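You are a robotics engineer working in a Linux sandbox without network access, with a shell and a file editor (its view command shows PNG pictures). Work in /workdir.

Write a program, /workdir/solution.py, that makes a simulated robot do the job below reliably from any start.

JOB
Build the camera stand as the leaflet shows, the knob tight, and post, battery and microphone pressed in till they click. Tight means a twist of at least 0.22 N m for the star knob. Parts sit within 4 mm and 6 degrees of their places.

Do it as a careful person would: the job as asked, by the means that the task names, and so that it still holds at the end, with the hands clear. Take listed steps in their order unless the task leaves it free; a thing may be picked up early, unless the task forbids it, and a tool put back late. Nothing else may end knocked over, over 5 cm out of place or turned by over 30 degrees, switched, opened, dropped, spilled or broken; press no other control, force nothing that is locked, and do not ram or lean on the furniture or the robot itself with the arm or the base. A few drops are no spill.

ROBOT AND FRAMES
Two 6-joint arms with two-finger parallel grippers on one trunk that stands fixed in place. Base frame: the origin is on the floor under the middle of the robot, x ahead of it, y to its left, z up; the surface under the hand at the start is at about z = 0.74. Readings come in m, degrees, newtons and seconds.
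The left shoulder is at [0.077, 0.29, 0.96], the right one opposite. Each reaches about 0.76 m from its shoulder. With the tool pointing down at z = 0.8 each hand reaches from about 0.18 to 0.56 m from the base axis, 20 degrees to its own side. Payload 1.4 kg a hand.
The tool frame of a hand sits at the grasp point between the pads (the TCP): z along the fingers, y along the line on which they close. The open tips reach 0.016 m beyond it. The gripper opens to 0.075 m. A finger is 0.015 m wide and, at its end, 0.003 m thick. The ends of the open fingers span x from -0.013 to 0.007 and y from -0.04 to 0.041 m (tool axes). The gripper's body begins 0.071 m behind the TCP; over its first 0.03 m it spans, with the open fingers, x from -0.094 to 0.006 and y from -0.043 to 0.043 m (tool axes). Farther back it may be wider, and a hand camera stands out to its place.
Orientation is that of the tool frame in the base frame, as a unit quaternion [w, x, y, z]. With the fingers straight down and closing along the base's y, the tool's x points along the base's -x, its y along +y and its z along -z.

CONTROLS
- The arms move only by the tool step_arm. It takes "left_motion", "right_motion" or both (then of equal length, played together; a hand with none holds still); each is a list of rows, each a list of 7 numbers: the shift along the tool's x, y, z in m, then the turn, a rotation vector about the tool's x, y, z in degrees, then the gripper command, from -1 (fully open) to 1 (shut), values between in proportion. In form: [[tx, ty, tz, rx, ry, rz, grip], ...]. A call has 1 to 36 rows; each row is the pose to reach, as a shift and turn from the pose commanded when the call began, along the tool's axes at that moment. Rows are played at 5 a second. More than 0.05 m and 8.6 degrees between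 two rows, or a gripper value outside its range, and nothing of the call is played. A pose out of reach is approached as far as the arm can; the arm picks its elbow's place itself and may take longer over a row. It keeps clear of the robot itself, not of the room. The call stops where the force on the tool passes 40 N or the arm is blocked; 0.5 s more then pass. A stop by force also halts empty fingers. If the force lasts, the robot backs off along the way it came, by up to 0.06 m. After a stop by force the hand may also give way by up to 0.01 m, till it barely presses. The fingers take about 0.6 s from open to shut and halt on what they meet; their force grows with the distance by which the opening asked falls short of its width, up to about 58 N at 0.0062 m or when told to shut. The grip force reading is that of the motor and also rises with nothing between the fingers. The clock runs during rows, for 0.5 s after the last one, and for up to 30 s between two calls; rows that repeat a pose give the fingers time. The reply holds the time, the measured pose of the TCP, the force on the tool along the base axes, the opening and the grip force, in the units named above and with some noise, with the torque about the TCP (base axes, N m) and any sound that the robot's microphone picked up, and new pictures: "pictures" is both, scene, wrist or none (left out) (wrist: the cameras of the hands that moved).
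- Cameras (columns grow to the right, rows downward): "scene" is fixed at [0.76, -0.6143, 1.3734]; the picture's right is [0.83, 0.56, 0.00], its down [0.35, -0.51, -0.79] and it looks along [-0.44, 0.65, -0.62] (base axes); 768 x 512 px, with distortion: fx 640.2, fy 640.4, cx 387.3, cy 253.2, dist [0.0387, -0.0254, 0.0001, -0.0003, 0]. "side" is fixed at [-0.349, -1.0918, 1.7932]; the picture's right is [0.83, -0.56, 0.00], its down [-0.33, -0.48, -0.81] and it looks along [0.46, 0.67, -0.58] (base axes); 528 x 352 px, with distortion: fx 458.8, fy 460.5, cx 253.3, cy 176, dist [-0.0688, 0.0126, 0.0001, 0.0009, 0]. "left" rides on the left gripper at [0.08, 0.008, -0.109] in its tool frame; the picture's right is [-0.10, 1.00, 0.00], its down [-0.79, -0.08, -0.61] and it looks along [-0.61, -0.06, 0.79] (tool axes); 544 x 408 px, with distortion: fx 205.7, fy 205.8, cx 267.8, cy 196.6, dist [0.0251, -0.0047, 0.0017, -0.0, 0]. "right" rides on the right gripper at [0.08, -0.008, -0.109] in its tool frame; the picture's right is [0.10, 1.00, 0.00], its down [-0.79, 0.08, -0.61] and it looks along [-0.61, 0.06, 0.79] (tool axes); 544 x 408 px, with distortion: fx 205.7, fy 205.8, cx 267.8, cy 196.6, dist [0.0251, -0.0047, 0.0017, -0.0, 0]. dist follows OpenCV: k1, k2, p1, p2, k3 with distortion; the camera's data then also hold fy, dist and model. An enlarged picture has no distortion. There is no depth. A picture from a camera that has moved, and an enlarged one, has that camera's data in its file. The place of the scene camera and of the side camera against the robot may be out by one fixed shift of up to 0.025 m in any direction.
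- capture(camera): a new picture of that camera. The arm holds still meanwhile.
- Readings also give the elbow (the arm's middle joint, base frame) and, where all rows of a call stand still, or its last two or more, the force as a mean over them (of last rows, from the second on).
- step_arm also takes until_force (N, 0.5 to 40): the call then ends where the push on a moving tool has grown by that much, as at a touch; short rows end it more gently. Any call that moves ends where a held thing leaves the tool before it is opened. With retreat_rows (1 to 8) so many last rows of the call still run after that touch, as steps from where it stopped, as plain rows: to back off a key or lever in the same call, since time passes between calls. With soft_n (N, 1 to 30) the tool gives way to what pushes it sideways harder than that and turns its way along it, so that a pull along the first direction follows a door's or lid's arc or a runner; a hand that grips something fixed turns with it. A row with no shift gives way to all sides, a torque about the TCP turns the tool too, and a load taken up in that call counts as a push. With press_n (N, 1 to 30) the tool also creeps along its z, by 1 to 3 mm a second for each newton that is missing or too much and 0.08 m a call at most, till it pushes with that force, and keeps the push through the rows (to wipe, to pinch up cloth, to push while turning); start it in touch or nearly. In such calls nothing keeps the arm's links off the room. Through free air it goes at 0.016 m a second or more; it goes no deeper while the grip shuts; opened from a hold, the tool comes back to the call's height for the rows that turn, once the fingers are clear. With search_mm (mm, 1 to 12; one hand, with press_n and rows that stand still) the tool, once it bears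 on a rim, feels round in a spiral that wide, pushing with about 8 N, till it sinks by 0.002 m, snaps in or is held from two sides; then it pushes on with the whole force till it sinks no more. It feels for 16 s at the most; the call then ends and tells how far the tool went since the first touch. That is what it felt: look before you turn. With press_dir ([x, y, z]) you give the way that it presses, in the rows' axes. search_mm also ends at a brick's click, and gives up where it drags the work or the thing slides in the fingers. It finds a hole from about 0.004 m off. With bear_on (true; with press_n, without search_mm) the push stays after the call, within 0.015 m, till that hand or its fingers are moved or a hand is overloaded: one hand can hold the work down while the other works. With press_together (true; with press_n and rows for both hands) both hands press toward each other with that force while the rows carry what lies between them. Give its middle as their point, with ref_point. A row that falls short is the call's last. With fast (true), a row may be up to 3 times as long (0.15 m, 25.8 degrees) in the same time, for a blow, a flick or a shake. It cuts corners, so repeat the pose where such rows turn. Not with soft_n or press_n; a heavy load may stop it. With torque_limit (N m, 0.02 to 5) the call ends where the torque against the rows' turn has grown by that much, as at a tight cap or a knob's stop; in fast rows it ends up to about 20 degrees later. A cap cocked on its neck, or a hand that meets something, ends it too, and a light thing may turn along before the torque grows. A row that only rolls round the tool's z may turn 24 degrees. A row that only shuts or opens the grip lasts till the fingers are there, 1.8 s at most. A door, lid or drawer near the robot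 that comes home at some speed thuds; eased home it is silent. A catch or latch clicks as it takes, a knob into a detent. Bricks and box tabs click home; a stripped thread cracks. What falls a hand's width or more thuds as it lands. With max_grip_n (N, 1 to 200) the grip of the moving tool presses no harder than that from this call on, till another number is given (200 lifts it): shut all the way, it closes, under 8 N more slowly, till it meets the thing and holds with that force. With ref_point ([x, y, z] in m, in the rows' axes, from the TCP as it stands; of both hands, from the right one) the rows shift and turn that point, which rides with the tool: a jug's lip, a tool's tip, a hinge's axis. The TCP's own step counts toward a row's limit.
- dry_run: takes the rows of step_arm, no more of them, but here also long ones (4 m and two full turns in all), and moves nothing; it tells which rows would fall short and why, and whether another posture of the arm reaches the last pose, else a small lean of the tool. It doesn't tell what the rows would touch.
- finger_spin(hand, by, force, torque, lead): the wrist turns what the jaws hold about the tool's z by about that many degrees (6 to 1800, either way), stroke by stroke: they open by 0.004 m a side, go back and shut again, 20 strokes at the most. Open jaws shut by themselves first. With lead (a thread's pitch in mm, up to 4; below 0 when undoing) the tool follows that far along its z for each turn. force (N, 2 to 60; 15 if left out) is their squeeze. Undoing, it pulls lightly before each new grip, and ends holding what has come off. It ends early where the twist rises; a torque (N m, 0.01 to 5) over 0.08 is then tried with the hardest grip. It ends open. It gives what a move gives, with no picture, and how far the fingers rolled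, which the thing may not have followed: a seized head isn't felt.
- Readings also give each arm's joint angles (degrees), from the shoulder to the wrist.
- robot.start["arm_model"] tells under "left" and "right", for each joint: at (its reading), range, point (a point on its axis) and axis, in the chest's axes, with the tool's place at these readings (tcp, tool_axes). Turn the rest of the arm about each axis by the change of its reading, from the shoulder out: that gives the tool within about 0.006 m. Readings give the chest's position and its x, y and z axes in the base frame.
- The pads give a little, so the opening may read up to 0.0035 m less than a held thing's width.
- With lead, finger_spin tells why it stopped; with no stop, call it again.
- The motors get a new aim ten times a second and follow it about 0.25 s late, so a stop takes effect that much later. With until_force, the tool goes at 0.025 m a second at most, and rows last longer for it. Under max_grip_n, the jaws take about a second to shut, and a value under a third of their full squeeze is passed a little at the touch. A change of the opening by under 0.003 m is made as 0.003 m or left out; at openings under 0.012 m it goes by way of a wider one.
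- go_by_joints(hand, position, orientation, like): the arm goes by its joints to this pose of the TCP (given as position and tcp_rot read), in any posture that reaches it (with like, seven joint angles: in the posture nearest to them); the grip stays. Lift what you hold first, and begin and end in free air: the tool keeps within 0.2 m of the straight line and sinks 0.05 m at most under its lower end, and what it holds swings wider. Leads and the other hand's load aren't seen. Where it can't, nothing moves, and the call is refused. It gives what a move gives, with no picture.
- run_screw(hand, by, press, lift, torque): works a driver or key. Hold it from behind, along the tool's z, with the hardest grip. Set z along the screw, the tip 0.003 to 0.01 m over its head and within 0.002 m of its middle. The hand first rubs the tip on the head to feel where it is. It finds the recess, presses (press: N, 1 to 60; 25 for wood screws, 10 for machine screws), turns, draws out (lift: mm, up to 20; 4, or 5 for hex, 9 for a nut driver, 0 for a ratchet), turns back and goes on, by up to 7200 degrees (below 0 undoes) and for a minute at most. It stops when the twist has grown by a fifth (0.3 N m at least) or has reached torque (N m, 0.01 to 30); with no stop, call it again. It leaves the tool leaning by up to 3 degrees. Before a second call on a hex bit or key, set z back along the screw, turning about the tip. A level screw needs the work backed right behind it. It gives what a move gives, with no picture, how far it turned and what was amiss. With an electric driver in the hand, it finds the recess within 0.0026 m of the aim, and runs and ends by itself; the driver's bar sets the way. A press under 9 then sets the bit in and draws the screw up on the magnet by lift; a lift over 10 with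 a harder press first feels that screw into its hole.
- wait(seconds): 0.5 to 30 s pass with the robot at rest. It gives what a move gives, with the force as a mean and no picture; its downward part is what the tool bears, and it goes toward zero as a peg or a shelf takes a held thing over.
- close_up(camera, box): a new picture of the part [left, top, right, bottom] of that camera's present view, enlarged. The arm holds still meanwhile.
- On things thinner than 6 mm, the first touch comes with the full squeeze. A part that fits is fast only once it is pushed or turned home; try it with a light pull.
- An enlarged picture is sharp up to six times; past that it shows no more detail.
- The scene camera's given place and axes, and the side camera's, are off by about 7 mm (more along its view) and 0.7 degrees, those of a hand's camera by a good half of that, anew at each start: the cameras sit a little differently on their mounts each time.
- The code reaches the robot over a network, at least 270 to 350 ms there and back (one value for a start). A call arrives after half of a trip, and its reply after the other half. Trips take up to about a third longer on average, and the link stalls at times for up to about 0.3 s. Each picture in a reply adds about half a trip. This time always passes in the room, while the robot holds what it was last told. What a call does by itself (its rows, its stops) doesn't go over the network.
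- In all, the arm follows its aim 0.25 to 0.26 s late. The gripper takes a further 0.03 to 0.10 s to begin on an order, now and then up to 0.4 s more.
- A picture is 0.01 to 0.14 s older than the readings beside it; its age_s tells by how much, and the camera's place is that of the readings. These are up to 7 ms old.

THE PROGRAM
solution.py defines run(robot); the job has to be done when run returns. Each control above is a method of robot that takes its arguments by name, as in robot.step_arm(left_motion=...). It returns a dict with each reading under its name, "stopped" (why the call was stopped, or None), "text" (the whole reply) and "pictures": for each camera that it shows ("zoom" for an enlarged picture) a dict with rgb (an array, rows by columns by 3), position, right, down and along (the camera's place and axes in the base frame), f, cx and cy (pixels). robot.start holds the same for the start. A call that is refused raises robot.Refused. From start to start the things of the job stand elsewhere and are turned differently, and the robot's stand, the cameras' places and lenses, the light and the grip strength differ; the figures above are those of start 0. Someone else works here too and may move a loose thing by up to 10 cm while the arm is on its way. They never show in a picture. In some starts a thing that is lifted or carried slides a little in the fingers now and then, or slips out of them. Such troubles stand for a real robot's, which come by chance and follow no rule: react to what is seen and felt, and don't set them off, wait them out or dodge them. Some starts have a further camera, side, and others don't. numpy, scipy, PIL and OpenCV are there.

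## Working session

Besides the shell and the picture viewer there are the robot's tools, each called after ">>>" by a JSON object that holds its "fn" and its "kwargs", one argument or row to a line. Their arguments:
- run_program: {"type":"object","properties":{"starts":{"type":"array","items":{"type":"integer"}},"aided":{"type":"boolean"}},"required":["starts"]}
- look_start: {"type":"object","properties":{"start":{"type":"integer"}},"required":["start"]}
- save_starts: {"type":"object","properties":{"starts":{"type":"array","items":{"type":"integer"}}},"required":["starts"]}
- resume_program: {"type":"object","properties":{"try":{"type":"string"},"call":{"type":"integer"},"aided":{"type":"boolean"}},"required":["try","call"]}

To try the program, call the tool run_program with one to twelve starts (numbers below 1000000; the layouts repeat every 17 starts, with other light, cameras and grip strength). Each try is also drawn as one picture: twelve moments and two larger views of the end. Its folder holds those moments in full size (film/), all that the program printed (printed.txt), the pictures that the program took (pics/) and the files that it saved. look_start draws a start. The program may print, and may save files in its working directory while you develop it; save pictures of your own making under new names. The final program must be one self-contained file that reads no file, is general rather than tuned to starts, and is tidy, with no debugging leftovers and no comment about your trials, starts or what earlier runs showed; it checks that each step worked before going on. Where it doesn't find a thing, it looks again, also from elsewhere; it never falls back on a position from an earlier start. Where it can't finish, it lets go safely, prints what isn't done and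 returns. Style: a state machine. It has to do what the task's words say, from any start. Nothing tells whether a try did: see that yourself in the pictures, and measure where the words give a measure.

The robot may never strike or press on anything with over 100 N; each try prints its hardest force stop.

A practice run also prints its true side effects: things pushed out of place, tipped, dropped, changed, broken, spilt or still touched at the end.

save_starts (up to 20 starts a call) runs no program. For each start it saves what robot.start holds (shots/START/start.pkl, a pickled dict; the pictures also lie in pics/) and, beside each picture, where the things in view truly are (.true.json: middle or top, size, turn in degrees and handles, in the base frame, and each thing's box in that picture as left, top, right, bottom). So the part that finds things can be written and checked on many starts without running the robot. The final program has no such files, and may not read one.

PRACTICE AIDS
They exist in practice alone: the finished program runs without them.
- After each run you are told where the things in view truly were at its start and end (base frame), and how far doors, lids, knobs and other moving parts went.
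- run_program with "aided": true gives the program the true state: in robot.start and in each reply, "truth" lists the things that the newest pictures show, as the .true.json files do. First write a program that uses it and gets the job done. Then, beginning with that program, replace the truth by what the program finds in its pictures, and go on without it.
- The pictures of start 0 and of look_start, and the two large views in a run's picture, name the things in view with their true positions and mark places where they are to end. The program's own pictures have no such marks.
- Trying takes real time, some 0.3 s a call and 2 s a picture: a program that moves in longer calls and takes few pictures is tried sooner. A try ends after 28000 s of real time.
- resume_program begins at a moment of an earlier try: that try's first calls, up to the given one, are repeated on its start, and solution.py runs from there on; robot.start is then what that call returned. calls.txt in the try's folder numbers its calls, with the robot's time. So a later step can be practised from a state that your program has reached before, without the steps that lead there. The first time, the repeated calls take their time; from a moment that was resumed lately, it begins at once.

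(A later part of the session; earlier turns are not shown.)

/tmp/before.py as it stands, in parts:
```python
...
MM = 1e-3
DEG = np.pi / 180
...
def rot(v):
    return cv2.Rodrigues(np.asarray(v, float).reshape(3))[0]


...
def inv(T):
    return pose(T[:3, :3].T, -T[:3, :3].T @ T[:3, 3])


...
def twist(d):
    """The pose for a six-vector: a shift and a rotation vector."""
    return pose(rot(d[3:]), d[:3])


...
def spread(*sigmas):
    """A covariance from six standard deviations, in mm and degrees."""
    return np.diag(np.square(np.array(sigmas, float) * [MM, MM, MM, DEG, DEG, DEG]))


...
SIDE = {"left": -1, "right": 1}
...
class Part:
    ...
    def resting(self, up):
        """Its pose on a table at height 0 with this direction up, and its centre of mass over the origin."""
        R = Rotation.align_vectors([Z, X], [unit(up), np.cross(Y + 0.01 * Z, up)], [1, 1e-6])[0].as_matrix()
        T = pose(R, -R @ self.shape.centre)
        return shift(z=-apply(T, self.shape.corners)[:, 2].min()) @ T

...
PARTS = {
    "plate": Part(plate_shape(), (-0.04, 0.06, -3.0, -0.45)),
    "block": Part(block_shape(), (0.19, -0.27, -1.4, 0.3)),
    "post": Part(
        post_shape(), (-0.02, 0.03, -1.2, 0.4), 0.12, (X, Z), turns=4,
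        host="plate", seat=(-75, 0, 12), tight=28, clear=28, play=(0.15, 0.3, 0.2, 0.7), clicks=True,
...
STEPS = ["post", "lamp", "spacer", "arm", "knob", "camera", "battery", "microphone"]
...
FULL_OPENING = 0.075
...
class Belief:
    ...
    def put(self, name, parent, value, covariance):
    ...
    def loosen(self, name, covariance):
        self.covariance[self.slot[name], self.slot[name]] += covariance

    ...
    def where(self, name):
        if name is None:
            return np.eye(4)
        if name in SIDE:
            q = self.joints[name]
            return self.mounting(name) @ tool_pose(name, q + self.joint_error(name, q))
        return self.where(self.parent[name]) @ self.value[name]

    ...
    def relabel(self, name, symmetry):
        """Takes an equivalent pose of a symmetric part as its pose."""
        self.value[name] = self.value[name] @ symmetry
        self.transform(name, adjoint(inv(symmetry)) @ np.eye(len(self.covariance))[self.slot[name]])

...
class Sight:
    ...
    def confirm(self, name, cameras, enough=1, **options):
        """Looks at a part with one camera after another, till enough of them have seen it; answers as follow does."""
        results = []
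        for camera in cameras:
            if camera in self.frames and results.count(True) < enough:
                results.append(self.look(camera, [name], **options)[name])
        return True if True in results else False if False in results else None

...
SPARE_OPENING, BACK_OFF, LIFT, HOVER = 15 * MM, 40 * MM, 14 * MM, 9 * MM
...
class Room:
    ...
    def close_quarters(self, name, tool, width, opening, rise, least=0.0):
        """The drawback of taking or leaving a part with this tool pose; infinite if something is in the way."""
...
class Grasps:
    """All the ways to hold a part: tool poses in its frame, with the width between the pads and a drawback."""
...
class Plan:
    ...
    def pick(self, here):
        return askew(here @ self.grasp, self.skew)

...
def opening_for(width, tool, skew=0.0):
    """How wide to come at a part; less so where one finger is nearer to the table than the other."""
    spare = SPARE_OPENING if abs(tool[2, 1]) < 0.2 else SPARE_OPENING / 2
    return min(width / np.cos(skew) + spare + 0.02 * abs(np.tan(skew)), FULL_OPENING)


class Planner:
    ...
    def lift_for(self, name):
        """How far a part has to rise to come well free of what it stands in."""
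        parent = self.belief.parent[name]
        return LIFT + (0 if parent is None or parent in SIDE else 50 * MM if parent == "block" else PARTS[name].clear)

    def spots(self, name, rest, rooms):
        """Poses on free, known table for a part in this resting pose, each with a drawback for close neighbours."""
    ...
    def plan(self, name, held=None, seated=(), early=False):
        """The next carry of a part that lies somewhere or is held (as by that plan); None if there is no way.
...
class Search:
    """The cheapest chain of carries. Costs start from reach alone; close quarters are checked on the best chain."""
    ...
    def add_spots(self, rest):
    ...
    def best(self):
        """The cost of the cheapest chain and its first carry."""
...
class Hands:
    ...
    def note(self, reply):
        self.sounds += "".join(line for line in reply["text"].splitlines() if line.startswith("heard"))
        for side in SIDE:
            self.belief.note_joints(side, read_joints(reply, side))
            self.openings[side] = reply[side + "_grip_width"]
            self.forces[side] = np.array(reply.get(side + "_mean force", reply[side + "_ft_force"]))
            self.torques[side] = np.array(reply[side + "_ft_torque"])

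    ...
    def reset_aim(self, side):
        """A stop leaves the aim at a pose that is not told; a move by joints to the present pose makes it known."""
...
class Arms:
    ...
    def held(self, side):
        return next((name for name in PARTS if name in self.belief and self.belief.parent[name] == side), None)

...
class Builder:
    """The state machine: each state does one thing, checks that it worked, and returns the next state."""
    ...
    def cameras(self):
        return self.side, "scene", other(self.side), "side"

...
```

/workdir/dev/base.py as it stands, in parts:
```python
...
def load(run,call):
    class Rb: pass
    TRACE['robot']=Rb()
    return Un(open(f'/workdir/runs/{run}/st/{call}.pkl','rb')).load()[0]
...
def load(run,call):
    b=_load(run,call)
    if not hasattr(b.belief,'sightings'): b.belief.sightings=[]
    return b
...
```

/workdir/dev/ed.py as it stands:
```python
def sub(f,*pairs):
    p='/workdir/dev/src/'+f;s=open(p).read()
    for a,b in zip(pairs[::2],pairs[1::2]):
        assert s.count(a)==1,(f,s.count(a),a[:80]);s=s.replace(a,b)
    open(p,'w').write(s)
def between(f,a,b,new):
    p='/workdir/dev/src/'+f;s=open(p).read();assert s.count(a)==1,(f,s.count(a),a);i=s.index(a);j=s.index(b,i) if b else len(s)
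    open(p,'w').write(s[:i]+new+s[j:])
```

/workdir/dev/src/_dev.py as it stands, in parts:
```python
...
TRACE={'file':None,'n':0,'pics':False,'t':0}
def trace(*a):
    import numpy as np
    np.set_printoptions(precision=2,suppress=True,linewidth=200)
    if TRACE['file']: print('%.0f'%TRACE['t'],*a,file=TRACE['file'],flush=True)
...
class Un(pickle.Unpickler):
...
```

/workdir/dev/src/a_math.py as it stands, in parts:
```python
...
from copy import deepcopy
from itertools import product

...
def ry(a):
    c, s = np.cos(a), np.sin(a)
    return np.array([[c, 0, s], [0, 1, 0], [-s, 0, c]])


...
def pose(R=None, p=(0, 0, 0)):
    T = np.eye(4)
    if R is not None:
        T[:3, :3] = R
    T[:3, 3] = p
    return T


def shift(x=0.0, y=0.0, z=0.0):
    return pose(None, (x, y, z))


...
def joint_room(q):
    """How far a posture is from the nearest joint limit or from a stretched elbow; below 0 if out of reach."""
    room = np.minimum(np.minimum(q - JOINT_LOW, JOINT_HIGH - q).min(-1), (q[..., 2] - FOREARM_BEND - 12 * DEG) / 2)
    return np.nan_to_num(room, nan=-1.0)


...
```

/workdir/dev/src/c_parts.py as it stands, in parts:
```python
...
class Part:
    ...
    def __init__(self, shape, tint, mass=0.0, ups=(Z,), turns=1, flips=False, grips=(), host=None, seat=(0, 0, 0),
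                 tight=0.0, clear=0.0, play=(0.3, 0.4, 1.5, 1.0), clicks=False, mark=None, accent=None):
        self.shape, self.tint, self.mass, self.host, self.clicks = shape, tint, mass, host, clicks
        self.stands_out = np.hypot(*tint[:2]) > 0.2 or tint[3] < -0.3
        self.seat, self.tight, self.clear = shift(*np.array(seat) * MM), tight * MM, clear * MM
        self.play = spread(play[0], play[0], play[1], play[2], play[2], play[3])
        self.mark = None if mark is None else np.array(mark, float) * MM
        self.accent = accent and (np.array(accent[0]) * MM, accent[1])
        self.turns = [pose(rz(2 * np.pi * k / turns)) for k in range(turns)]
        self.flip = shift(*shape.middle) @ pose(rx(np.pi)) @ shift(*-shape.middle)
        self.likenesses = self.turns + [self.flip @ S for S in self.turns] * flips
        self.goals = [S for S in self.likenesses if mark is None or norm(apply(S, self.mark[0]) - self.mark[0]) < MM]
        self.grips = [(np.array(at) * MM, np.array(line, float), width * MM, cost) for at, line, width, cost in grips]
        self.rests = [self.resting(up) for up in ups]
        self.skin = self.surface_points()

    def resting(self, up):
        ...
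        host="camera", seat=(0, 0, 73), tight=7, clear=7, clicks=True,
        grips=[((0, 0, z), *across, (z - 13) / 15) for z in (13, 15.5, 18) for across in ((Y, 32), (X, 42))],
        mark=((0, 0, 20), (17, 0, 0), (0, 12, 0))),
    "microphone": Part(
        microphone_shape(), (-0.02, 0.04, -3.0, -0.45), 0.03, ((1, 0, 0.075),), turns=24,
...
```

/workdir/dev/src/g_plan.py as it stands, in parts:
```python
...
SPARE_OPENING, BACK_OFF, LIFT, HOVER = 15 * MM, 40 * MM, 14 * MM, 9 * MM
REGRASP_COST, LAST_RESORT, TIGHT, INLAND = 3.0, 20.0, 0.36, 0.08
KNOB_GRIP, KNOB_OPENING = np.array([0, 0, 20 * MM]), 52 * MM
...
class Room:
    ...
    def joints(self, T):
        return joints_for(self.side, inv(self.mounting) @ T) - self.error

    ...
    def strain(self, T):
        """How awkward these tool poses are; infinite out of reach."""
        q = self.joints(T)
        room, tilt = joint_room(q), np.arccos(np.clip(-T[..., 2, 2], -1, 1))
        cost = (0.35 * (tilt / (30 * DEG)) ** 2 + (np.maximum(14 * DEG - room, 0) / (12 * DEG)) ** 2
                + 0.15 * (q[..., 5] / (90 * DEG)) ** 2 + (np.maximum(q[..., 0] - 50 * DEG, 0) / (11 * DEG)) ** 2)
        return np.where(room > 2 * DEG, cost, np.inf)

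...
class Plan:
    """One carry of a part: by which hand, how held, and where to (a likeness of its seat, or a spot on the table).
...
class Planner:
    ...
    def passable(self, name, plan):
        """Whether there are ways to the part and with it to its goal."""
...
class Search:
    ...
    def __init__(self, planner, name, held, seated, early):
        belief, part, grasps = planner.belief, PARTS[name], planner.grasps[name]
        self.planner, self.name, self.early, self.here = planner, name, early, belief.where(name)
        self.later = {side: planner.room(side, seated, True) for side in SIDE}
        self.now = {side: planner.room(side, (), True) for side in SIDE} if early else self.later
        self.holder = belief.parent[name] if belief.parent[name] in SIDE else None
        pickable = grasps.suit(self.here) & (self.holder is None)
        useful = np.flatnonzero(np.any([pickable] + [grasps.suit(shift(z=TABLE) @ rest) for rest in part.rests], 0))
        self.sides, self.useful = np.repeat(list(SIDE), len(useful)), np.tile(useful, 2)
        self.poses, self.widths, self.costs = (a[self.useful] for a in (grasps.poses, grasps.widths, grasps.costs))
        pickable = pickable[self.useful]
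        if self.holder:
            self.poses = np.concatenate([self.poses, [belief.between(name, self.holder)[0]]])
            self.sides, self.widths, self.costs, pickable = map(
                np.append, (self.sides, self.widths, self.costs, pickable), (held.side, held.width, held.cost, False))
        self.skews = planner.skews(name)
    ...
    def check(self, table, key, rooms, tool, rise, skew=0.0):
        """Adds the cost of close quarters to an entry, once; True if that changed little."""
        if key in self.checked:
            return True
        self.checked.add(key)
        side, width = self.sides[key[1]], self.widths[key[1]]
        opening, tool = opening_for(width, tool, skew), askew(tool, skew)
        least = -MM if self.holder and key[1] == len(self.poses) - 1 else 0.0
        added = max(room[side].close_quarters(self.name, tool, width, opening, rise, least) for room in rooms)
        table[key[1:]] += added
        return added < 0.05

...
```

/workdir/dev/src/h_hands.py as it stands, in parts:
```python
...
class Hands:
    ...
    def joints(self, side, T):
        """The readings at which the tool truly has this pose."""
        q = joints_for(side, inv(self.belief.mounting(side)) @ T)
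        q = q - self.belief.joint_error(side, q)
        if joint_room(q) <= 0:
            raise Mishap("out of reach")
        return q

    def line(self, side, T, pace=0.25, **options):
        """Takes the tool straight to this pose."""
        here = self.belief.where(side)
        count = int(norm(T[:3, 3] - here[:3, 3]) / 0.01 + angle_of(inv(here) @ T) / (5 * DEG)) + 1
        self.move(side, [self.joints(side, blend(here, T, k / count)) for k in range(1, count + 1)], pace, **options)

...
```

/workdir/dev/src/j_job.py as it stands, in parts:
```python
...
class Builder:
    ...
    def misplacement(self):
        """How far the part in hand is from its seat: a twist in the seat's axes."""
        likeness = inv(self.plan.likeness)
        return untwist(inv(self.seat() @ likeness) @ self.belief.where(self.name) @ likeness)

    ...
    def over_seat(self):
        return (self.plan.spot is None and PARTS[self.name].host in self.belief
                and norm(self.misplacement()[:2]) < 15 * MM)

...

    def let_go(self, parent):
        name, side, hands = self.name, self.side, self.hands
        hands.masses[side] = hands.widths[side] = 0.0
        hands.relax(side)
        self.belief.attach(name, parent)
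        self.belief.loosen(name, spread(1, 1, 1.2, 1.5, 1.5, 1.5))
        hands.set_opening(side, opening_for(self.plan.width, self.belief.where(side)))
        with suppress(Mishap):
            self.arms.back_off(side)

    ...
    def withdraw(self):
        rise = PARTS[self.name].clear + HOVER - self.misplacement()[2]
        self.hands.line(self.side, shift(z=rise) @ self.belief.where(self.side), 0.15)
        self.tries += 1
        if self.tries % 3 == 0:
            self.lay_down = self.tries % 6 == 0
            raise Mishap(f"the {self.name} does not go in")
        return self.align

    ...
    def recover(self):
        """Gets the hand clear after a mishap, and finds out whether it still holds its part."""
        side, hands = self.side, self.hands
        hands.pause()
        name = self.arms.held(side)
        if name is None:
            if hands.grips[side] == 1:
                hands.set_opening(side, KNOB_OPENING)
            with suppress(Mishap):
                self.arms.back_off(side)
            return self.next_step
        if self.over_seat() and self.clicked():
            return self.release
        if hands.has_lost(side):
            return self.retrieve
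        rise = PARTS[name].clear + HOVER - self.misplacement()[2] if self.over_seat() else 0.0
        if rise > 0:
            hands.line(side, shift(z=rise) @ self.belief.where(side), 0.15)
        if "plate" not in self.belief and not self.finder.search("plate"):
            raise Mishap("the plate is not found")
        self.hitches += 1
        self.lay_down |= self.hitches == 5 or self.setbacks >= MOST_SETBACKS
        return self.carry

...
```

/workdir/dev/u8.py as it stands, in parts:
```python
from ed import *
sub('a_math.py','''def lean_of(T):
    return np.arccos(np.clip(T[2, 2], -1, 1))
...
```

```bash
cd /workdir/dev; cat base.py; cat > y1.py <<'E'
from base import *
import sys,time
TRACE['robot']=None
b,name,_,_=Un(open('/workdir/runs/033_start117/st/386.pkl','rb')).load()
B=b.belief;T0=B.value['battery'].copy();dice=np.random.default_rng(1)
print('grasp',np.round(b.plan.grasp,3))
for k in range(16):
    d=np.r_[dice.normal(0,2*MM),0,dice.normal(0,2*MM),0,dice.normal(0,3*DEG),0]
    B.value['battery']=twist(d)@T0
    t=time.time();p=b.planner.plan('battery',b.plan,(),False)
    s=Search(b.planner,'battery',b.plan,(),False)
    for r in PARTS['battery'].rests: s.add_spots(r)
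    print(np.round(d[[0,2]]*1e3,1),round(d[4]/DEG,1),p and np.round(p.spot[:2,3],2),'finite',np.isfinite(s.resting[-1]).sum(),'of',len(s.spots),round(time.time()-t,1))
E
python3 y1.py
```

```text
import sys,glob,pickle,time,os
for f in sorted(glob.glob('/workdir/dev/src/*.py')): exec(compile(open(f).read(),f,'exec'))
np.set_printoptions(precision=2,suppress=True,linewidth=200)
sys.path.insert(0,'/workdir');from tile import tile
def true_pose(truth,n):
    t=[t for t in truth if t['name']==TRUE[n][0]]
    if not t: return None
    return pose(rz(t[0]['yaw']*DEG),t[0]['centre'])@shift(*-np.array(TRUE[n][1])*MM)
def overlay(view,m,T,gamma=0.7,im=None):
    if im is None: im=np.ascontiguousarray((255*(view.rgb/255.)**gamma).astype(np.uint8))
    _,px,n,o=m.samples(T,3000)
    for p,k in zip(px,o): cv2.circle(im,tuple(np.round(p*16).astype(int)),14,(0,255,0) if k else (0,255,255),-1,cv2.LINE_AA,4)
    return im
def mount0(h):
    s=SIDE[h];R=np.array([[0.097*s,0.9953,0],[-0.7871,0.0767*s,-0.612],[-0.6091,0.0594*s,0.7909]]).T;u,_,v=np.linalg.svd(R);return pose(u@v,[0.08,-0.008*s,-0.109])
def plot(x,y,w=300,h=200,label=''):
    im=np.full((h,w,3),255,np.uint8);x=np.array(x,float);y=np.array(y,float)
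    u=10+(x-x.min())/(np.ptp(x)+1e-9)*(w-20);v=h-14-(y-y.min())/(np.ptp(y)+1e-9)*(h-34)
    P=np.c_[u,v].round().astype(np.int32);cv2.polylines(im,[P],False,(120,120,255),1,cv2.LINE_AA)
    for p in P: cv2.circle(im,tuple(map(int,p)),2,(0,0,0),-1)
    cv2.putText(im,f'{label} y {y.min():.2f}..{y.max():.2f} x {np.ptp(x):.2f}',(25,12),0,.4,(200,0,0),1,cv2.LINE_AA);cv2.rectangle(im,(0,0),(w-1,h-1),(0,0,0))
    return im
import json
def shot(s):
    st=pickle.load(open(f'/workdir/shots/{s}/start.pkl','rb'));tr={}
    for f in glob.glob(f'/workdir/shots/{s}/pics/*.true.json'):
        for t in json.load(open(f))['things']: tr[t['name']]=t
    return st,list(tr.values())
def load(run,call):
    class Rb: pass
    TRACE['robot']=Rb()
    return Un(open(f'/workdir/runs/{run}/st/{call}.pkl','rb')).load()[0]
_load=load
def load(run,call):
    b=_load(run,call)
    if not hasattr(b.belief,'sightings'): b.belief.sightings=[]
    return b
_load2=load
def load(run,call):
    b=_load2(run,call);fix_old(b);return b
grasp [[-0.79  0.   -0.61 -0.  ]
 [-0.   -1.    0.   -0.  ]
 [-0.61  0.    0.79  0.  ]
 [ 0.    0.    0.    1.  ]]
[0.7 1.6] 1.0 [0.39 0.19] finite 85 of 780 6.7
[-2.6  1.8] 1.3 None finite 86 of 780 4.8
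[-1.1  1.2] 1.1 None finite 85 of 780 4.9
[0.6 0.1] 1.6 None finite 85 of 780 6.2
[-1.5 -0.3] -1.4 [0.39 0.19] finite 86 of 780 6.0
[1.2 0.1] -0.9 [0.39 0.19] finite 86 of 780 6.0
[-1.6 -0.5] 0.0 [0.39 0.19] finite 85 of 780 5.8
[-0.6  2.6] 3.0 None finite 83 of 780 5.4
[-5.4 -3.8] -0.5 None finite 86 of 780 5.6
[-0.8  0.4] 0.7 [0.39 0.19] finite 85 of 780 5.4
[ 4.2 -2.2] -1.1 [0.39 0.19] finite 88 of 780 5.1
[4.1 1.3] 2.0 [0.39 0.19] finite 86 of 780 4.9
[-1.  -3.3] 0.5 None finite 86 of 780 4.9
[ 0.2 -2.5] -2.0 [0.39 0.19] finite 88 of 780 5.2
[-0.1 -1.9] -0.3 [0.39 0.19] finite 86 of 780 5.4
[0.2 0.1] -1.5 [0.39 0.19] finite 87 of 780 6.1
```

```bash
cd /workdir/dev; cat > y2.py <<'E'
from base import *
b=load('033_start117',386)
B=b.belief;T0=B.value['battery'].copy()
for d in ([0,0,0,0,0,0],[0.6*MM,0,0.1*MM,0,1.6*DEG,0],[-2.6*MM,0,1.8*MM,0,1.3*DEG,0]):
    B.value['battery']=twist(np.array(d,float))@T0
    TRACE['file']=sys.stdout
    p=b.planner.plan('battery',b.plan,(),False);print('->',p and p.spot[:2,3])
    TRACE['file']=None
    s=Search(b.planner,'battery',b.plan,(),False)
    for r in PARTS['battery'].rests: s.add_spots(r)
    ok=np.flatnonzero(np.isfinite(s.resting[-1]))
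    cq=np.array([s.later['right'].close_quarters('battery',s.spots[j]@s.poses[-1],0.032,opening_for(0.032,s.spots[j]@s.poses[-1]),LIFT,-MM) for j in ok])
    print(len(ok),'cq finite',np.isfinite(cq).sum(),'by rest',np.bincount(ok//260,minlength=3),np.bincount(ok[np.isfinite(cq)]//260,minlength=3))
    direct=s.seating.min(1)
    on=(s.resting+(s.costs+direct)[:,None]).min(0)
    print(' onward finite',np.isfinite(on[ok]).sum(), np.round(np.sort((on[ok]+s.resting[-1,ok]+cq))[:8],1))
    r=s.best();print(r and r[0],len(s.checked))
E
python3 y2.py
```

```text
0   carry True k=11 [ 416. -295.  776.] lamp 6 table 14 [395. 186. 774.] table 14 plate 46
0 plan battery 0 False ('right', 7.2, 0.032, [-1.0, 0.0, -1.0], 'skew', 0, 'tilt', 37, [0.39, 0.19])
-> [0.39 0.19]
86 cq finite 49 by rest [ 0 86  0] [ 0 49  0]
 onward finite 72 [2.9 3.  3.  3.1 3.1 3.2 3.2 3.3]
7.20300817489624 227
0 plan battery 0 False None
-> None
85 cq finite 0 by rest [ 0 85  0] [0 0 0]
 onward finite 71 [inf inf inf inf inf inf inf inf]
None 282
0 plan battery 0 False None
-> None
85 cq finite 0 by rest [ 0 85  0] [0 0 0]
 onward finite 71 [inf inf inf inf inf inf inf inf]
None 282
```

```bash
cd /workdir/dev; grep -n "#dev" src/g_plan.py src/h_hands.py src/i_*.py | cut -c1-200; grep -n -A22 "def cheapest" src/g_plan.py; grep -n -A16 "def carry" src/j_job.py; grep -n -A12 "def lower_and_let_go" src/j_job.py
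```

```text
src/g_plan.py:162:        self.why = dict(slope=slope - .02, wall=self.wall - (y + radius).max(), trunk=trunk.min(), mate=arms - .035, table=(z - radius).min() - TABLE, **{n: self.gap_to_things(balls,
src/g_plan.py:173:            self.why = dict(reach=-1)  #dev
src/g_plan.py:233:        self.last_route = ends, 0  #dev
src/g_plan.py:245:                self.last_route = ends, k  #dev
src/g_plan.py:426:            trace("no route for", name, best[1].side, round(float(best[0]), 2))  #dev
src/g_plan.py:429:        trace("plan", name, len(seated), early, best and (best[1].side, round(float(best[0]), 2), round(float(best[1].width), 4), (best[1].grasp[:3, 3] * 1e3).round().tolist(), "skew
src/g_plan.py:455:        trace("improvised", name, added)  #dev
src/g_plan.py:490:                trace("  no way there", why_ends(room, opening))  #dev
src/g_plan.py:495:        trace("  carry", way is not None, why_ends(room, plan.width, load))  #dev
src/h_hands.py:64:        TRACE["t"] = reply["time_s"]  #dev
src/h_hands.py:65:        TRACE["truth"] = reply.get("truth")  #dev
src/h_hands.py:66:        TRACE["reply"] = reply  #dev
src/h_hands.py:98:            before = self.belief.joints[side]  #dev
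src/h_hands.py:102:            trace_move(self, side, before, len(rows), reply)  #dev
src/i_arms.py:26:            trace("route", side, ease, effort, path and len(path), inland, why_ends(room, self.hands.openings[side], load) if path is None else "")  #dev
src/i_arms.py:136:                trace("gone", name)  #dev
417:    def cheapest(self, name, held, seated, early):
418-        search, rests = Search(self, name, held, seated, early), list(PARTS[name].rests)
419-        for _ in range(6):
420-            best = search.best()
421-            while rests and (best is None or best[0] > (LAST_RESORT if search.spots else REGRASP_COST + 2)):
422-                search.add_spots(rests.pop(0))
423-                best = search.best()
424-            if best is None or (seated and not early) or self.passable(name, best[1]):
425-                break
426-            trace("no route for", name, best[1].side, round(float(best[0]), 2))  #dev
427-            search.discourage(best[1])
428-            best = None
429-        trace("plan", name, len(seated), early, best and (best[1].side, round(float(best[0]), 2), round(float(best[1].width), 4), (best[1].grasp[:3, 3] * 1e3).round().tolist(), "skew", round(best[1].skew / DEG), "tilt", round(np.degrees(np.arccos(-(search.here @ best[1].grasp)[2, 2]))), None if best[1].spot is None else best[1].spot[:2, 3].round(2).tolist()))  #dev
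430-        return best and best[1]
431-
432-    def skews(self, name):
433-        """The turns by which a part may be taken askew; it has to be small and to lie free."""
434-        part = PARTS[name]
435-        if part.shape.radius > 0.06 or self.belief.parent[name] is not None:
436-            return np.zeros(1)
437-        return np.radians([0, -10, 10, -20, 20] + [-35, 35] * (len(part.turns) > 12))
438-
439-    def improvise(self, name):
218:    def carry(self):
219-        name, side = self.name, self.side
220-        if not self.sight.confirm(name, self.cameras(), 2):
221-            self.sight.confirm(name, self.cameras(), 2, widen=2.5)
222-        plan = self.planner.plan(name, self.plan, self.ahead, self.lay_down)
223-        if plan is None:
224-            self.lay_down = not self.lay_down
225-            raise Mishap(f"no way on with the {name}")
226-        self.plan = plan
227-        stations = self.planner.stations(name, plan, self.planner.room(side))
228-        self.arms.make_way(side, stations, [stations[-1][:3, 3]])
229-        self.arms.travel(side, self.hands.joints(side, stations[2]))
230-        self.sight.overview(side)
231-        return self.align if plan.spot is None else self.set_down
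232-
233-    def set_down(self):
234-        name, spot, belief = self.name, self.plan.spot, self.belief
501:    def lower_and_let_go(self):
502-        room, T = self.planner.room(self.side), self.belief.where(self.side)
503-        load = apply(self.belief.value[self.name], PARTS[self.name].skin)
504-        while joint_room(room.joints(T)) > 2 * DEG and min(room.gaps(room.joints(T), self.plan.width, load)) > 0:
505-            T = shift(z=-2 * MM) @ T
506-        with suppress(Mishap):
507-            self.hands.line(self.side, T, 0.15)
508-        self.let_go(None)
509-
510-    def give_up(self):
511-        with suppress(Mishap, self.robot.Refused):
512-            if self.arms.held(self.side):
513-                self.lower_and_let_go()
```

```bash
cd /workdir/dev; cat > e.py <<'E'
from ed import *
sub('g_plan.py',
'''    def skews(self, name):
''','''    def parking(self, name, held):
        """A carry that puts a held part down anywhere, in any resting pose, whatever is to come after."""
        part, room = PARTS[name], self.room(held.side, (), True)
        grasp = self.belief.between(name, held.side)[0]
        spots = [(T @ S, drawback) for rest in part.rests for T, drawback in self.spots(name, rest, [room])
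                 for S in part.likenesses if (rest @ S @ grasp)[2, 2] < -0.2]
        costs = [room.strain(T @ grasp) + drawback + 4 * abs((T @ grasp)[2, 1]) for T, drawback in spots]
        roomy = (spots[k][0] for k in np.argsort(costs)[:np.isfinite(costs).sum()] if np.isfinite(
            room.close_quarters(name, spots[k][0] @ grasp, held.width, held.width + SPARE_OPENING / 2, LIFT, -MM)))
        plans = (Plan(held.side, grasp, held.width, held.cost, 0.0, None, T) for T in islice(roomy, 6))
        return next((plan for plan in plans if self.passable(name, plan)), None)

    def skews(self, name):
''',
'''        """Adds the cost of close quarters to an entry, once; True if that changed little."""
''','''        """Adds the cost of close quarters to an entry, once; True if that changed little.

        A pose that would fail if the part sat a little turned in the fingers costs extra.
        """
''',
'''        table[key[1:]] += added
''','''        if key[0] != "pick" and not least and np.isfinite(added):
            added += FRAGILE * any(np.isinf(rooms[-1][side].close_quarters(
                self.name, tool @ pose(ry(turn)), width, opening, rise, -MM)) for turn in (-3 * DEG, 3 * DEG))
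        table[key[1:]] += added
''',
'REGRASP_COST, LAST_RESORT, TIGHT, INLAND = 3.0, 20.0, 0.36, 0.08','REGRASP_COST, FRAGILE, LAST_RESORT, TIGHT, INLAND = 3.0, 1.5, 20.0, 0.36, 0.08')
sub('a_math.py','from itertools import product','from itertools import islice, product')
sub('h_hands.py','''        if joint_room(q) <= 0:
''','''        if joint_room(q) <= min(0, joint_room(self.belief.joints[side]) - DEG / 2):
''')
sub('j_job.py',
'''        if plan is None:
            self.lay_down = not self.lay_down
''','''        if plan is None and self.hitches:
            self.foreseen.discard(name)
            plan = self.planner.parking(name, self.plan)
        if plan is None:
            self.lay_down = bool(self.ahead)
''',
'''    def let_go(self, parent):
''','''    def lift_off(self):
        """Lifts the part in hand clear of its seat, as far as the arm reaches."""
        here, room = self.belief.where(self.side), self.planner.room(self.side)
        for rise in np.arange(PARTS[self.name].clear + HOVER - self.misplacement()[2], 0, -2 * MM):
            if joint_room(room.joints(shift(z=rise) @ here)) > 0:
                return self.hands.line(self.side, shift(z=rise) @ here, 0.15)

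    def let_go(self, parent):
''',
'''        rise = PARTS[self.name].clear + HOVER - self.misplacement()[2]
        self.hands.line(self.side, shift(z=rise) @ self.belief.where(self.side), 0.15)
''','''        self.lift_off()
''',
'''        rise = PARTS[name].clear + HOVER - self.misplacement()[2] if self.over_seat() else 0.0
        if rise > 0:
            hands.line(side, shift(z=rise) @ self.belief.where(side), 0.15)
''','''        if self.over_seat():
            self.lift_off()
''')
E
PYTHONPATH=. python3 e.py
cat > y3.py <<'E'
from base import *
b=load('033_start117',386)
B=b.belief;T0=B.value['battery'].copy()
for d in ([0.6*MM,0,0.1*MM,0,1.6*DEG,0],[-2.6*MM,0,1.8*MM,0,1.3*DEG,0],[0,0,0,0,20*DEG,0],[0,0,0,0,-20*DEG,0]):
    B.value['battery']=twist(np.array(d,float))@T0
    t=time.time();p=b.planner.plan('battery',b.plan,(),False);t1=time.time()
    q=b.planner.parking('battery',b.plan);print(p and p.spot[:2,3],q and (q.spot[:3,3],q.spot[2,:3],np.degrees(np.arccos(-(q.spot@q.grasp)[2,2]))),round(t1-t,1),round(time.time()-t1,1))
b=load('033_start117',373);b.belief.relabel('battery',PARTS['battery'].flip)
print(b.belief.where('battery')[2,:3])
TRACE['file']=sys.stdout
t=time.time();p=b.planner.plan('battery');print(time.time()-t,np.round(p.grasp,3),p.spot)
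E
python3 y3.py
```

```text
None (array([ 0.34, -0.33,  0.76]), array([ 0.,  0., -1.]), np.float64(35.8195570282257)) 4.8 0.6
None (array([ 0.34, -0.33,  0.76]), array([ 0.,  0., -1.]), np.float64(36.1195570282257)) 4.2 0.5
None (array([ 0.43, -0.23,  0.76]), array([ 0.,  0., -1.]), np.float64(17.419557028225945)) 3.5 0.6
[0.4  0.15] (array([ 0.48, -0.19,  0.76]), array([1., 0., 0.]), np.float64(32.58044297177472)) 5.1 0.6
[-0.    0.04 -1.  ]
0 plan battery 0 False None
0 improvised battery 25
0 plan battery 0 False NoneTraceback (most recent call last):
  File "/workdir/dev/y3.py", line 11, in <module>
    t=time.time();p=b.planner.plan('battery');print(time.time()-t,np.round(p.grasp,3),p.spot)
                                                                           ^^^^^^^
AttributeError: 'NoneType' object has no attribute 'grasp'
```

```bash
cd /workdir/dev; cat > y4.py <<'E'
import base
from base import *
for fr in (0.0,1.5):
    base.FRAGILE=fr
    b=load('033_start117',373);b.belief.relabel('battery',PARTS['battery'].flip)
    b.planner.grasps['battery']=Grasps(PARTS['battery'])
    s=Search(b.planner,'battery',None,(),False)
    for r in PARTS['battery'].rests:
        t=time.time();s.add_spots(r);n=len(s.checked);best=s.best()
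        from collections import Counter as C
        print(fr,best and (round(best[0],2),np.round(best[1].grasp[:3,2],2),best[1].spot[:3,3],best[1].spot[2,:3]),len(s.checked)-n,C(k[0] for k in s.checked),round(time.time()-t,1))
E
python3 y4.py
```

```text
0.0 None 0 Counter() 0.5
0.0 None 233 Counter({'rest': 107, 'seat': 63, 'pick': 63}) 2.5
0.0 None 0 Counter({'rest': 107, 'seat': 63, 'pick': 63}) 0.7
1.5 None 0 Counter() 0.5
1.5 None 233 Counter({'rest': 107, 'seat': 63, 'pick': 63}) 2.6
1.5 None 0 Counter({'rest': 107, 'seat': 63, 'pick': 63}) 0.8
```

```bash
cd /workdir/dev; cat > e.py <<'E'
from ed import *
import glob
f=[p.split('/')[-1] for p in glob.glob('src/*.py') if 'for z in (13, 15.5, 18)' in open(p).read()][0]
sub(f,'''for z in (13, 15.5, 18) for across in ((Y, 32), (X, 42))],
''','''for z in (13, 15.5, 18) for across in ((Y, 32), (X, 42))]
        + [((14, 0, 14.5), Y, 32, 0.9)],
''')
E
cp -r src /tmp/src_nocorner; PYTHONPATH=. python3 e.py
cat > y5.py <<'E'
from base import *
import re
def states(runs,state,name):
    for d in sorted(sum([glob.glob(f'/workdir/runs/{r}_start*') for r in runs],[])):
        if not os.path.exists(d+'/log.txt'): continue
        m=re.findall(rf'== {state} {name} call (\d+)',open(d+'/log.txt').read())
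        if m: yield d.split('/')[-1],int(m[0])
if __name__=='__main__':
  dice=np.random.default_rng(int(sys.argv[1]));part=PARTS['battery'];G=Grasps(part)
  for run,call in list(states(['029'],'choose','battery'))[int(sys.argv[1])::2]:
    b=load(run,call);B=b.belief;P=b.planner;P.grasps['battery']=G;P.failed=[]
    sp=P.spots('battery',part.rests[0],[P.room('right',(),True)]);sp=[T for T,_ in sp if T[1,3]<0]
    T=sp[dice.integers(len(sp))]@part.flip@pose(rot(np.r_[dice.normal(0,1.2*DEG,2),0]))
    B.value['battery']=T;t=time.time();p=P.plan('battery')
    if p is None: print(run,T[:2,3],'NONE');continue
    out=[run,T[:2,3],p.side,(p.grasp[:3,3]*1e3).round(),'tilt',round(np.degrees(np.arccos(-(T@p.grasp)[2,2]))),round(time.time()-t,1)]
    B.joints[p.side]=P.room(p.side).joints(shift(z=LIFT)@p.pick(T));B.parent['battery']=p.side;ok=[]
    for k in range(3):
        B.value['battery']=twist(np.r_[dice.normal(0,1.5*MM),0,dice.normal(0,1.5*MM),0,dice.normal(0,2*DEG),0])@inv(p.grasp)
        ok.append(P.plan('battery',p) is not None)
    print(*out,ok,flush=True)
E
export OMP_NUM_THREADS=1 OPENBLAS_NUM_THREADS=1; python3 y5.py 0 > o1.txt 2>&1 & python3 y5.py 1 > o2.txt 2>&1; wait; cat o1.txt o2.txt
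```

```text
029_start100 [ 0.46 -0.23] NONE
029_start102 [ 0.31 -0.33] right [ 4. -0. -0.] tilt 38 6.6 [True, True, True]
029_start104 [ 0.34 -0.23] right [ 4. -0. -3.] tilt 38 6.1 [True, True, True]
029_start106 [ 0.52 -0.16] left [-3. -0. -4.] tilt 54 11.6 [False, True, False]
029_start95 [ 0.52 -0.16] left [22. -0. -3.] tilt 43 12.2 [True, True, True]
029_start98 [ 0.55 -0.12] NONE
029_start101 [ 0.25 -0.19] right [ 4. -0. -0.] tilt 37 7.1 [True, True, True]
029_start103 [ 0.4  -0.09] right [ 7. -0. -2.] tilt 53 6.4 [True, True, True]
029_start105 [ 0.58 -0.16] NONE
029_start89 [ 0.58 -0.16] NONE
029_start97 [ 0.58 -0.23] NONE
029_start99 [ 0.4  -0.23] left [ 7. -0.  1.] tilt 53 25.2 [True, True, True]
```

```bash
cd /workdir/dev; cat > e.py <<'E'
from ed import *
import glob
f=[p.split('/')[-1] for p in glob.glob('src/*.py') if 'for z in (13, 15.5, 18)' in open(p).read()][0]
sub(f,'[((14, 0, 14.5), Y, 32, 0.9)],','[((14, 0, 14.5), Y, 32, 0.9), ((0, 10, 14.5), X, 42, 0.9)],',
'''        self.rests = [self.resting(up) for up in ups]
''','''        self.rests = [self.resting(up) for up in ups]
        self.stops = self.rests + [self.rests[0] @ self.flip] * (flips and mark is not None)
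''')
sub('g_plan.py','list(PARTS[name].rests)','list(PARTS[name].stops)','for rest in part.rests], 0))','for rest in part.stops], 0))')
E
PYTHONPATH=. python3 e.py
export OMP_NUM_THREADS=1 OPENBLAS_NUM_THREADS=1; python3 y5.py 0 > o1.txt 2>&1 & python3 y5.py 1 > o2.txt 2>&1; wait; cat o1.txt o2.txt
```

```text
Still running in the background as job /tmp/bash_jobs.1000/afc0c9b4bf5a (pid 14987).
```

```bash
cd /workdir/dev; cat o1.txt o2.txt
```

```text
029_start100 [ 0.46 -0.23] right [-1. -0. -1.] tilt 1 41.3 [True, True, True]
029_start102 [ 0.31 -0.33] right [ 4. -0. -3.] tilt 38 6.8 [True, True, True]
029_start104 [ 0.58 -0.12] right [ 0. -4.  0.] tilt 21 53.3 [True, True, True]
029_start106 [ 0.52 -0.02] left [21. -0.  1.] tilt 46 8.3 [True, True, True]
029_start101 [ 0.25 -0.19] right [ 4. -0. -0.] tilt 37 6.8 [True, True, True]
029_start103 [ 0.4  -0.09] right [ 7. -0. -2.] tilt 53 6.6 [True, True, True]
029_start105 [ 0.58 -0.16] right [ 0. -0. -1.] tilt 6 100.4 [True, True, True]
```

```bash
cd /workdir/dev; cat o1.txt o2.txt
cat > y6.py <<'E'
"""Plans at every first 'choose' of some runs with and without the margin, and with the held part disturbed."""
import base
from y5 import *
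half=int(sys.argv[1]);dice=np.random.default_rng(half);G={n:Grasps(PARTS[n]) for n in STEPS}
for name in STEPS:
  for run,call in list(states(['029'],'choose',name))[half::2]:
    out=[]
    for fr in (0.0,1.5):
        base.FRAGILE=fr
        b=load(run,call);B=b.belief;P=b.planner;P.grasps=dict(G);t=time.time();p=P.plan(name,None,b.ahead,b.lay_down)
        out.append((p,time.time()-t))
    (p0,t0),(p,t1)=out
    if p is None: print(name,run,'NONE',p0);continue
    same=p0.side==p.side and np.allclose(p0.grasp,p.grasp) and (p0.spot is None)==(p.spot is None)
    def desc(p): return (p.side,(p.grasp[:3,3]*1e3).round().tolist(),round(float(p.cost),1),'tilt',round(np.degrees(np.arccos(-(B.where(name)@p.grasp)[2,2]))),p.spot is None)
    line=[name,run,'%.1f %.1f'%(t0,t1)]+(['same'] if same else [desc(p0),'->',desc(p)])
    T=B.where(name);B.joints[p.side]=P.room(p.side).joints(shift(z=P.lift_for(name))@p.pick(T));B.parent[name]=p.side;ok=''
    for k in range(3):
        B.value[name]=twist(np.r_[dice.normal(0,1.5*MM),0,dice.normal(0,1.5*MM),0,dice.normal(0,2*DEG),0])@inv(p.grasp)
        q=P.plan(name,p,b.ahead,b.lay_down);ok+='N' if q is None else 'R' if (q.spot is None)!=(p.spot is None) else '.'
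    if not same or ok!='...': print(*line,ok,flush=True)
print('done')
E
export OMP_NUM_THREADS=1 OPENBLAS_NUM_THREADS=1; timeout 560 python3 y6.py 0 > o1.txt 2>&1 & timeout 560 python3 y6.py 1 > o2.txt 2>&1; wait; cat o1.txt o2.txt
```

```text
029_start100 [ 0.46 -0.23] right [-1. -0. -1.] tilt 1 41.3 [True, True, True]
029_start102 [ 0.31 -0.33] right [ 4. -0. -3.] tilt 38 6.8 [True, True, True]
029_start104 [ 0.58 -0.12] right [ 0. -4.  0.] tilt 21 53.3 [True, True, True]
029_start106 [ 0.52 -0.02] left [21. -0.  1.] tilt 46 8.3 [True, True, True]
029_start95 [ 0.4 -0.3] right [-0.  1. -1.] tilt 17 79.3 [True, True, True]
029_start98 [ 0.43 -0.3 ] right [ 7. -0. -2.] tilt 53 4.7 [True, True, True]
029_start101 [ 0.25 -0.19] right [ 4. -0. -0.] tilt 37 6.8 [True, True, True]
029_start103 [ 0.4  -0.09] right [ 7. -0. -2.] tilt 53 6.6 [True, True, True]
029_start105 [ 0.58 -0.16] right [ 0. -0. -1.] tilt 6 100.4 [True, True, True]
029_start89 [ 0.58 -0.16] right [-3. -0. -0.] tilt 14 52.6 [True, True, True]
029_start97 [ 0.4  -0.26] right [ 7. -0.  1.] tilt 52 8.3 [True, True, True]
029_start99 [ 0.25 -0.09] right [ 4. -0. -0.] tilt 38 8.6 [True, True, True]
post 029_start104 0.1 0.2 ('left', [-0.0, -4.0, 125.0], 0.0, 'tilt', 45, True) -> ('left', [-0.0, -4.0, 124.0], 0.0, 'tilt', 52, True) ...
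camera 029_start102 0.4 0.4 same .R.
battery 029_start100 1.0 1.1 ('right', [0.0, 5.0, 29.0], 0.8, 'tilt', 23, True) -> ('right', [0.0, 6.0, 28.0], 0.8, 'tilt', 30, True) ...
battery 029_start104 1.6 1.5 ('right', [-6.0, 0.0, 28.0], 0.8, 'tilt', 30, True) -> ('left', [0.0, 7.0, 27.0], 0.8, 'tilt', 37, True) ...
battery 029_start106 1.1 1.2 ('right', [0.0, 2.0, 29.0], 0.8, 'tilt', 7, True) -> ('right', [0.0, 3.0, 29.0], 0.8, 'tilt', 15, True) ...
battery 029_start98 1.1 1.3 ('right', [-5.0, 0.0, 29.0], 0.8, 'tilt', 23, True) -> ('right', [-6.0, 0.0, 28.0], 0.8, 'tilt', 30, True) ...
microphone 029_start95 2.0 3.0 ('right', [11.0, 0.0, 44.0], 0.5, 'tilt', 18, True) -> ('right', [8.0, 0.0, 79.0], 0.8, 'tilt', 11, True) ...
done
lamp 029_start103 1.5 1.7 ('left', [2.0, 0.0, 19.0], 0.1, 'tilt', 23, False) -> ('left', [1.0, 0.0, 19.0], 0.1, 'tilt', 15, False) ...
spacer 029_start99 1.0 1.1 ('left', [0.0, 5.0, 25.0], 0.3, 'tilt', 30, True) -> ('left', [0.0, 7.0, 28.0], 0.6, 'tilt', 37, True) ...
knob 029_start103 0.5 0.6 same ..R
knob 029_start97 0.6 0.7 ('right', [-4.0, 0.0, 27.0], 0.1, 'tilt', 23, True) -> ('right', [-4.0, 0.0, 22.0], 0.0, 'tilt', 23, True) ...
battery 029_start103 1.3 1.2 same .R.
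battery 029_start89 1.2 1.3 ('right', [0.0, 2.0, 29.0], 0.8, 'tilt', 7, True) -> ('right', [0.0, 3.0, 29.0], 0.8, 'tilt', 15, True) ...
battery 029_start99 1.4 1.9 ('right', [0.0, -3.0, 29.0], 0.8, 'tilt', 15, True) -> ('right', [0.0, -5.0, 29.0], 0.8, 'tilt', 22, True) ...
done
```

```bash
cd /workdir/dev; grep -h "plan microphone" ../runs/02[4-9]*/log.txt | grep -c ", 0.025,"; grep -E "plan lamp" ../runs/031_start115/log.txt | cut -c1-150; cat > x_115.py <<'E'


def exp_resume(b):
    h, belief = b.hands, b.belief
    h.note(b.robot.start)
    h.grips["left"], h.grips["right"] = float(np.clip(1 - 2 * h.openings["left"] / FULL_OPENING, -1, 1)), 1.0
    h.masses["left"] = h.widths["left"] = 0.0
    h.masses["right"], h.widths["right"] = PARTS["lamp"].mass, h.openings["right"]
    for side in SIDE:
        h.reset_aim(side)
    b.side = "right"
    T = belief.where("post") @ PARTS["lamp"].seat @ shift(z=0.080)
    belief.put("lamp", "right", inv(belief.where("right")) @ T, spread(4, 4, 4, 3, 3, 3))
    b.sight.confirm("lamp", b.cameras(), 2)
    b.plan = Plan("right", inv(belief.value["lamp"]), 0.030, 0.1, 0.0, np.eye(4), None)
    trace("room", joint_room(belief.joints["right"]) / DEG)
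    return b.align
Builder.exp_resume = exp_resume
_ns = Builder.next_step
def next_step(self):
    return None if "lamp" in self.mounted else _ns(self)
Builder.next_step = next_step
E
python3 build.py dev True False 031_start115:134 exp_resume +x_115.py
```

```text
38
37 plan lamp 1 False ('right', 7.87, 0.03, [0.0, 7.0, 30.0], 'skew', 0, 'tilt', 30, [0.5, -0.26])
199 plan lamp 0 False ('right', 7.86, 0.03, [0.0, 7.0, 30.0], 'skew', 0, 'tilt', 30, [0.5, -0.26])
227 plan lamp 0 False ('right', 5.08, 0.03, [-0.0, 6.0, 31.0], 'skew', 0, 'tilt', 30, [0.5, -0.26])
251 plan lamp 0 False ('right', 1.6, 0.03, [5.0, 0.0, 21.0], 'skew', 0, 'tilt', 30, None)
275 plan lamp 0 False ('right', 1.21, 0.03, [6.0, -0.0, 20.0], 'skew', 0, 'tilt', 29, None)
3076 lines
```

>>> {"fn": "resume_program", "kwargs": {
  "try": "030_start115",
  "call": 133
}}

```text
start 115: the program ran to its end; ended at 400 s after 54 calls; force stops 0; side effects: none; picture: runs/034_start115/film.png
truly, at the start (base frame, m): stand plate middle [0.441, -0.021, 0.76], turned -91.0 degrees; ring lamp middle [0.607, -0.011, 0.75], turned 91.0 degrees; square spacer middle [0.338, 0.148, 0.754], turned 166.0 degrees; camera arm middle [0.303, -0.089, 0.75], turned -72.0 degrees; video camera middle [0.537, -0.192, 0.78], turned -25.0 degrees; square post middle [0.619, 0.199, 0.838], turned -98.0 degrees; star knob middle [0.375, 0.221, 0.753], turned -31.0 degrees; camera battery middle [0.283, -0.213, 0.75], turned 90.0 degrees; microphone middle [0.541, 0.17, 0.75], turned 97.0 degrees; post block middle [0.587, 0.203, 0.757], turned -98.0 degrees; swap box lid flap middle [0.44, -0.348, 0.741], turned to 0.0 degrees (shut 90.0, open 0.0)
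truly, at the end (base frame, m): stand plate middle [0.441, -0.021, 0.76], turned -91.0 degrees; ring lamp middle [0.441, -0.016, 0.86], turned -91.0 degrees; square spacer middle [0.338, 0.148, 0.754], turned 166.0 degrees; camera arm middle [0.303, -0.089, 0.75], turned -72.0 degrees; video camera middle [0.537, -0.192, 0.78], turned -25.0 degrees; square post middle [0.443, 0.054, 0.842], turned -91.0 degrees; star knob middle [0.375, 0.221, 0.753], turned -31.0 degrees; camera battery middle [0.283, -0.213, 0.75], turned 90.0 degrees; microphone middle [0.541, 0.17, 0.75], turned 97.0 degrees; post block middle [0.586, 0.203, 0.757], turned -98.0 degrees; stand leaflet middle [0.801, -0.06, 0.873], turned -94.0 degrees; swap box lid flap middle [0.44, -0.348, 0.741], turned to 0.0 degrees (shut 90.0, open 0.0)
truly, parts that move: swap box lid flap turns from 90 (shut) to 0 (open) degrees: 0 at the start, 0 to 0 on the way, 0 at the end; swap box right lid wing turns from 90 (shut) to 0 (open) degrees: 0 at the start, 0 to 0 on the way, 0 at the end; swap box lid turns from 90 (shut) to 0 (open) degrees: 0 at the start, 0 to 0 on the way, 0 at the end; swap box left lid wing turns from 90 (shut) to 0 (open) degrees: 0 at the start, 0 to 0 on the way, 0 at the end; swap box back wall turns from 90 (shut) to 0 (open) degrees: -0 at the start, -0 to -0 on the way, -0 at the end; swap box right back ear turns from 90 (shut) to 0 (open) degrees: 0 at the start, 0 to 0 on the way, 0 at the end
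```

```bash
cd /workdir; grep -v -E "fit |mv " $(ls -d runs/*_start115 | tail -1)/log.txt | cut -c1-170 | head -70
cat > dev/x_117b.py <<'E'


def exp_resume(b):
    h, belief = b.hands, b.belief
    h.note(b.robot.start)
    for side in SIDE:
        h.reset_aim(side)
    belief.loosen("battery", spread(2, 2, 2, 2, 2, 2))
    return b.carry
Builder.exp_resume = exp_resume
_ns = Builder.next_step
def next_step(self):
    return None if "battery" in self.mounted else _ns(self)
Builder.next_step = next_step
E
cd dev; python3 build.py dev True False 033_start117:386 exp_resume +x_117b.py
```

```text
0 == exp_resume lamp call 134
295 room 2.070441251135215
295 == align lamp call 140
295 misplaced [-3.5  -1.13 83.96] [ 0.32  3.4  -0.45] sigma [0.2  0.21 0.18] [True, True, True] [None, True, True]
295 !! MISHAP out of reach
295 == recover lamp call 143
303 == carry lamp call 145
303   carry True k=0 [438.  54. 959.] post 5 plate 50 [ 498. -277.  775.] table 14 camera 25
303 plan lamp 0 False ('right', 4.74, 0.03, [3.0, -1.0, 21.0], 'skew', 0, 'tilt', 26, [0.5, -0.28])
303 route right 1.0 60 2 True 
316 == set_down lamp call 149
329 == next_step lamp call 157
329 == look_ahead lamp call 158
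329 == choose lamp call 158
329   carry True k=6 [ 495. -277.  776.] table 14 camera 27 [440.  49. 963.] post 10 plate 50
329 plan lamp 0 False ('right', 1.63, 0.03, [5.0, 0.0, 21.0], 'skew', 0, 'tilt', 30, None)
329 == approach lamp call 158
334 route right 1.0 60 2 False 
346 pick miss [-0.02 -0.52  1.55] [0.07 0.09 0.01]
346 == grasp lamp call 167
349 grasped 0.0297 0.03
351 == carry lamp call 169
351   carry True k=4 [ 499. -278.  776.] table 15 camera 26 [440.  51. 962.] post 10 plate 50
351 plan lamp 0 False ('right', 1.22, 0.03, [4.0, -0.0, 20.0], 'skew', 0, 'tilt', 31, None)
351 route right 1.0 60 2 True 
362 == align lamp call 173
362 misplaced [-0.11  1.09 88.24] [-0.03  0.09 -0.15] sigma [0.18 0.19 0.17] [True, True, True] [None, True, True]
369 misplaced [-0.89  1.5  85.37] [0.14 0.16 0.1 ] sigma [0.13 0.12 0.12] [True, True, True] [None, True, True]
369 == insert lamp call 180
378 sunk [ 0.51  0.74 64.1 ] [-0.1  0.  -0.9]
386 wiggled [ 1.77  0.25 54.96] [-0.5  0.3 -1. ]
386 == lower lamp call 182
392 home [0.48 0.13 0.44] [0.5 0.5 1.2]
392 == release lamp call 183
398 == check_seat lamp call 188
398 seated lamp [ 0.18 -0.18  1.16] [-0.58  2.12 -0.03]
398 belief plate [439.0, -20.0, 760.0] -91 block [584.0, 204.0, 757.0] -98 post [440.0, 54.0, 843.0] -91 lamp [438.0, -16.0, 861.0] -91 spacer [336.0, 149.0, 754.0] -14 a
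398 == next_step lamp call 188
398 cpu 20 real 286 rss 159
3068 lines
```

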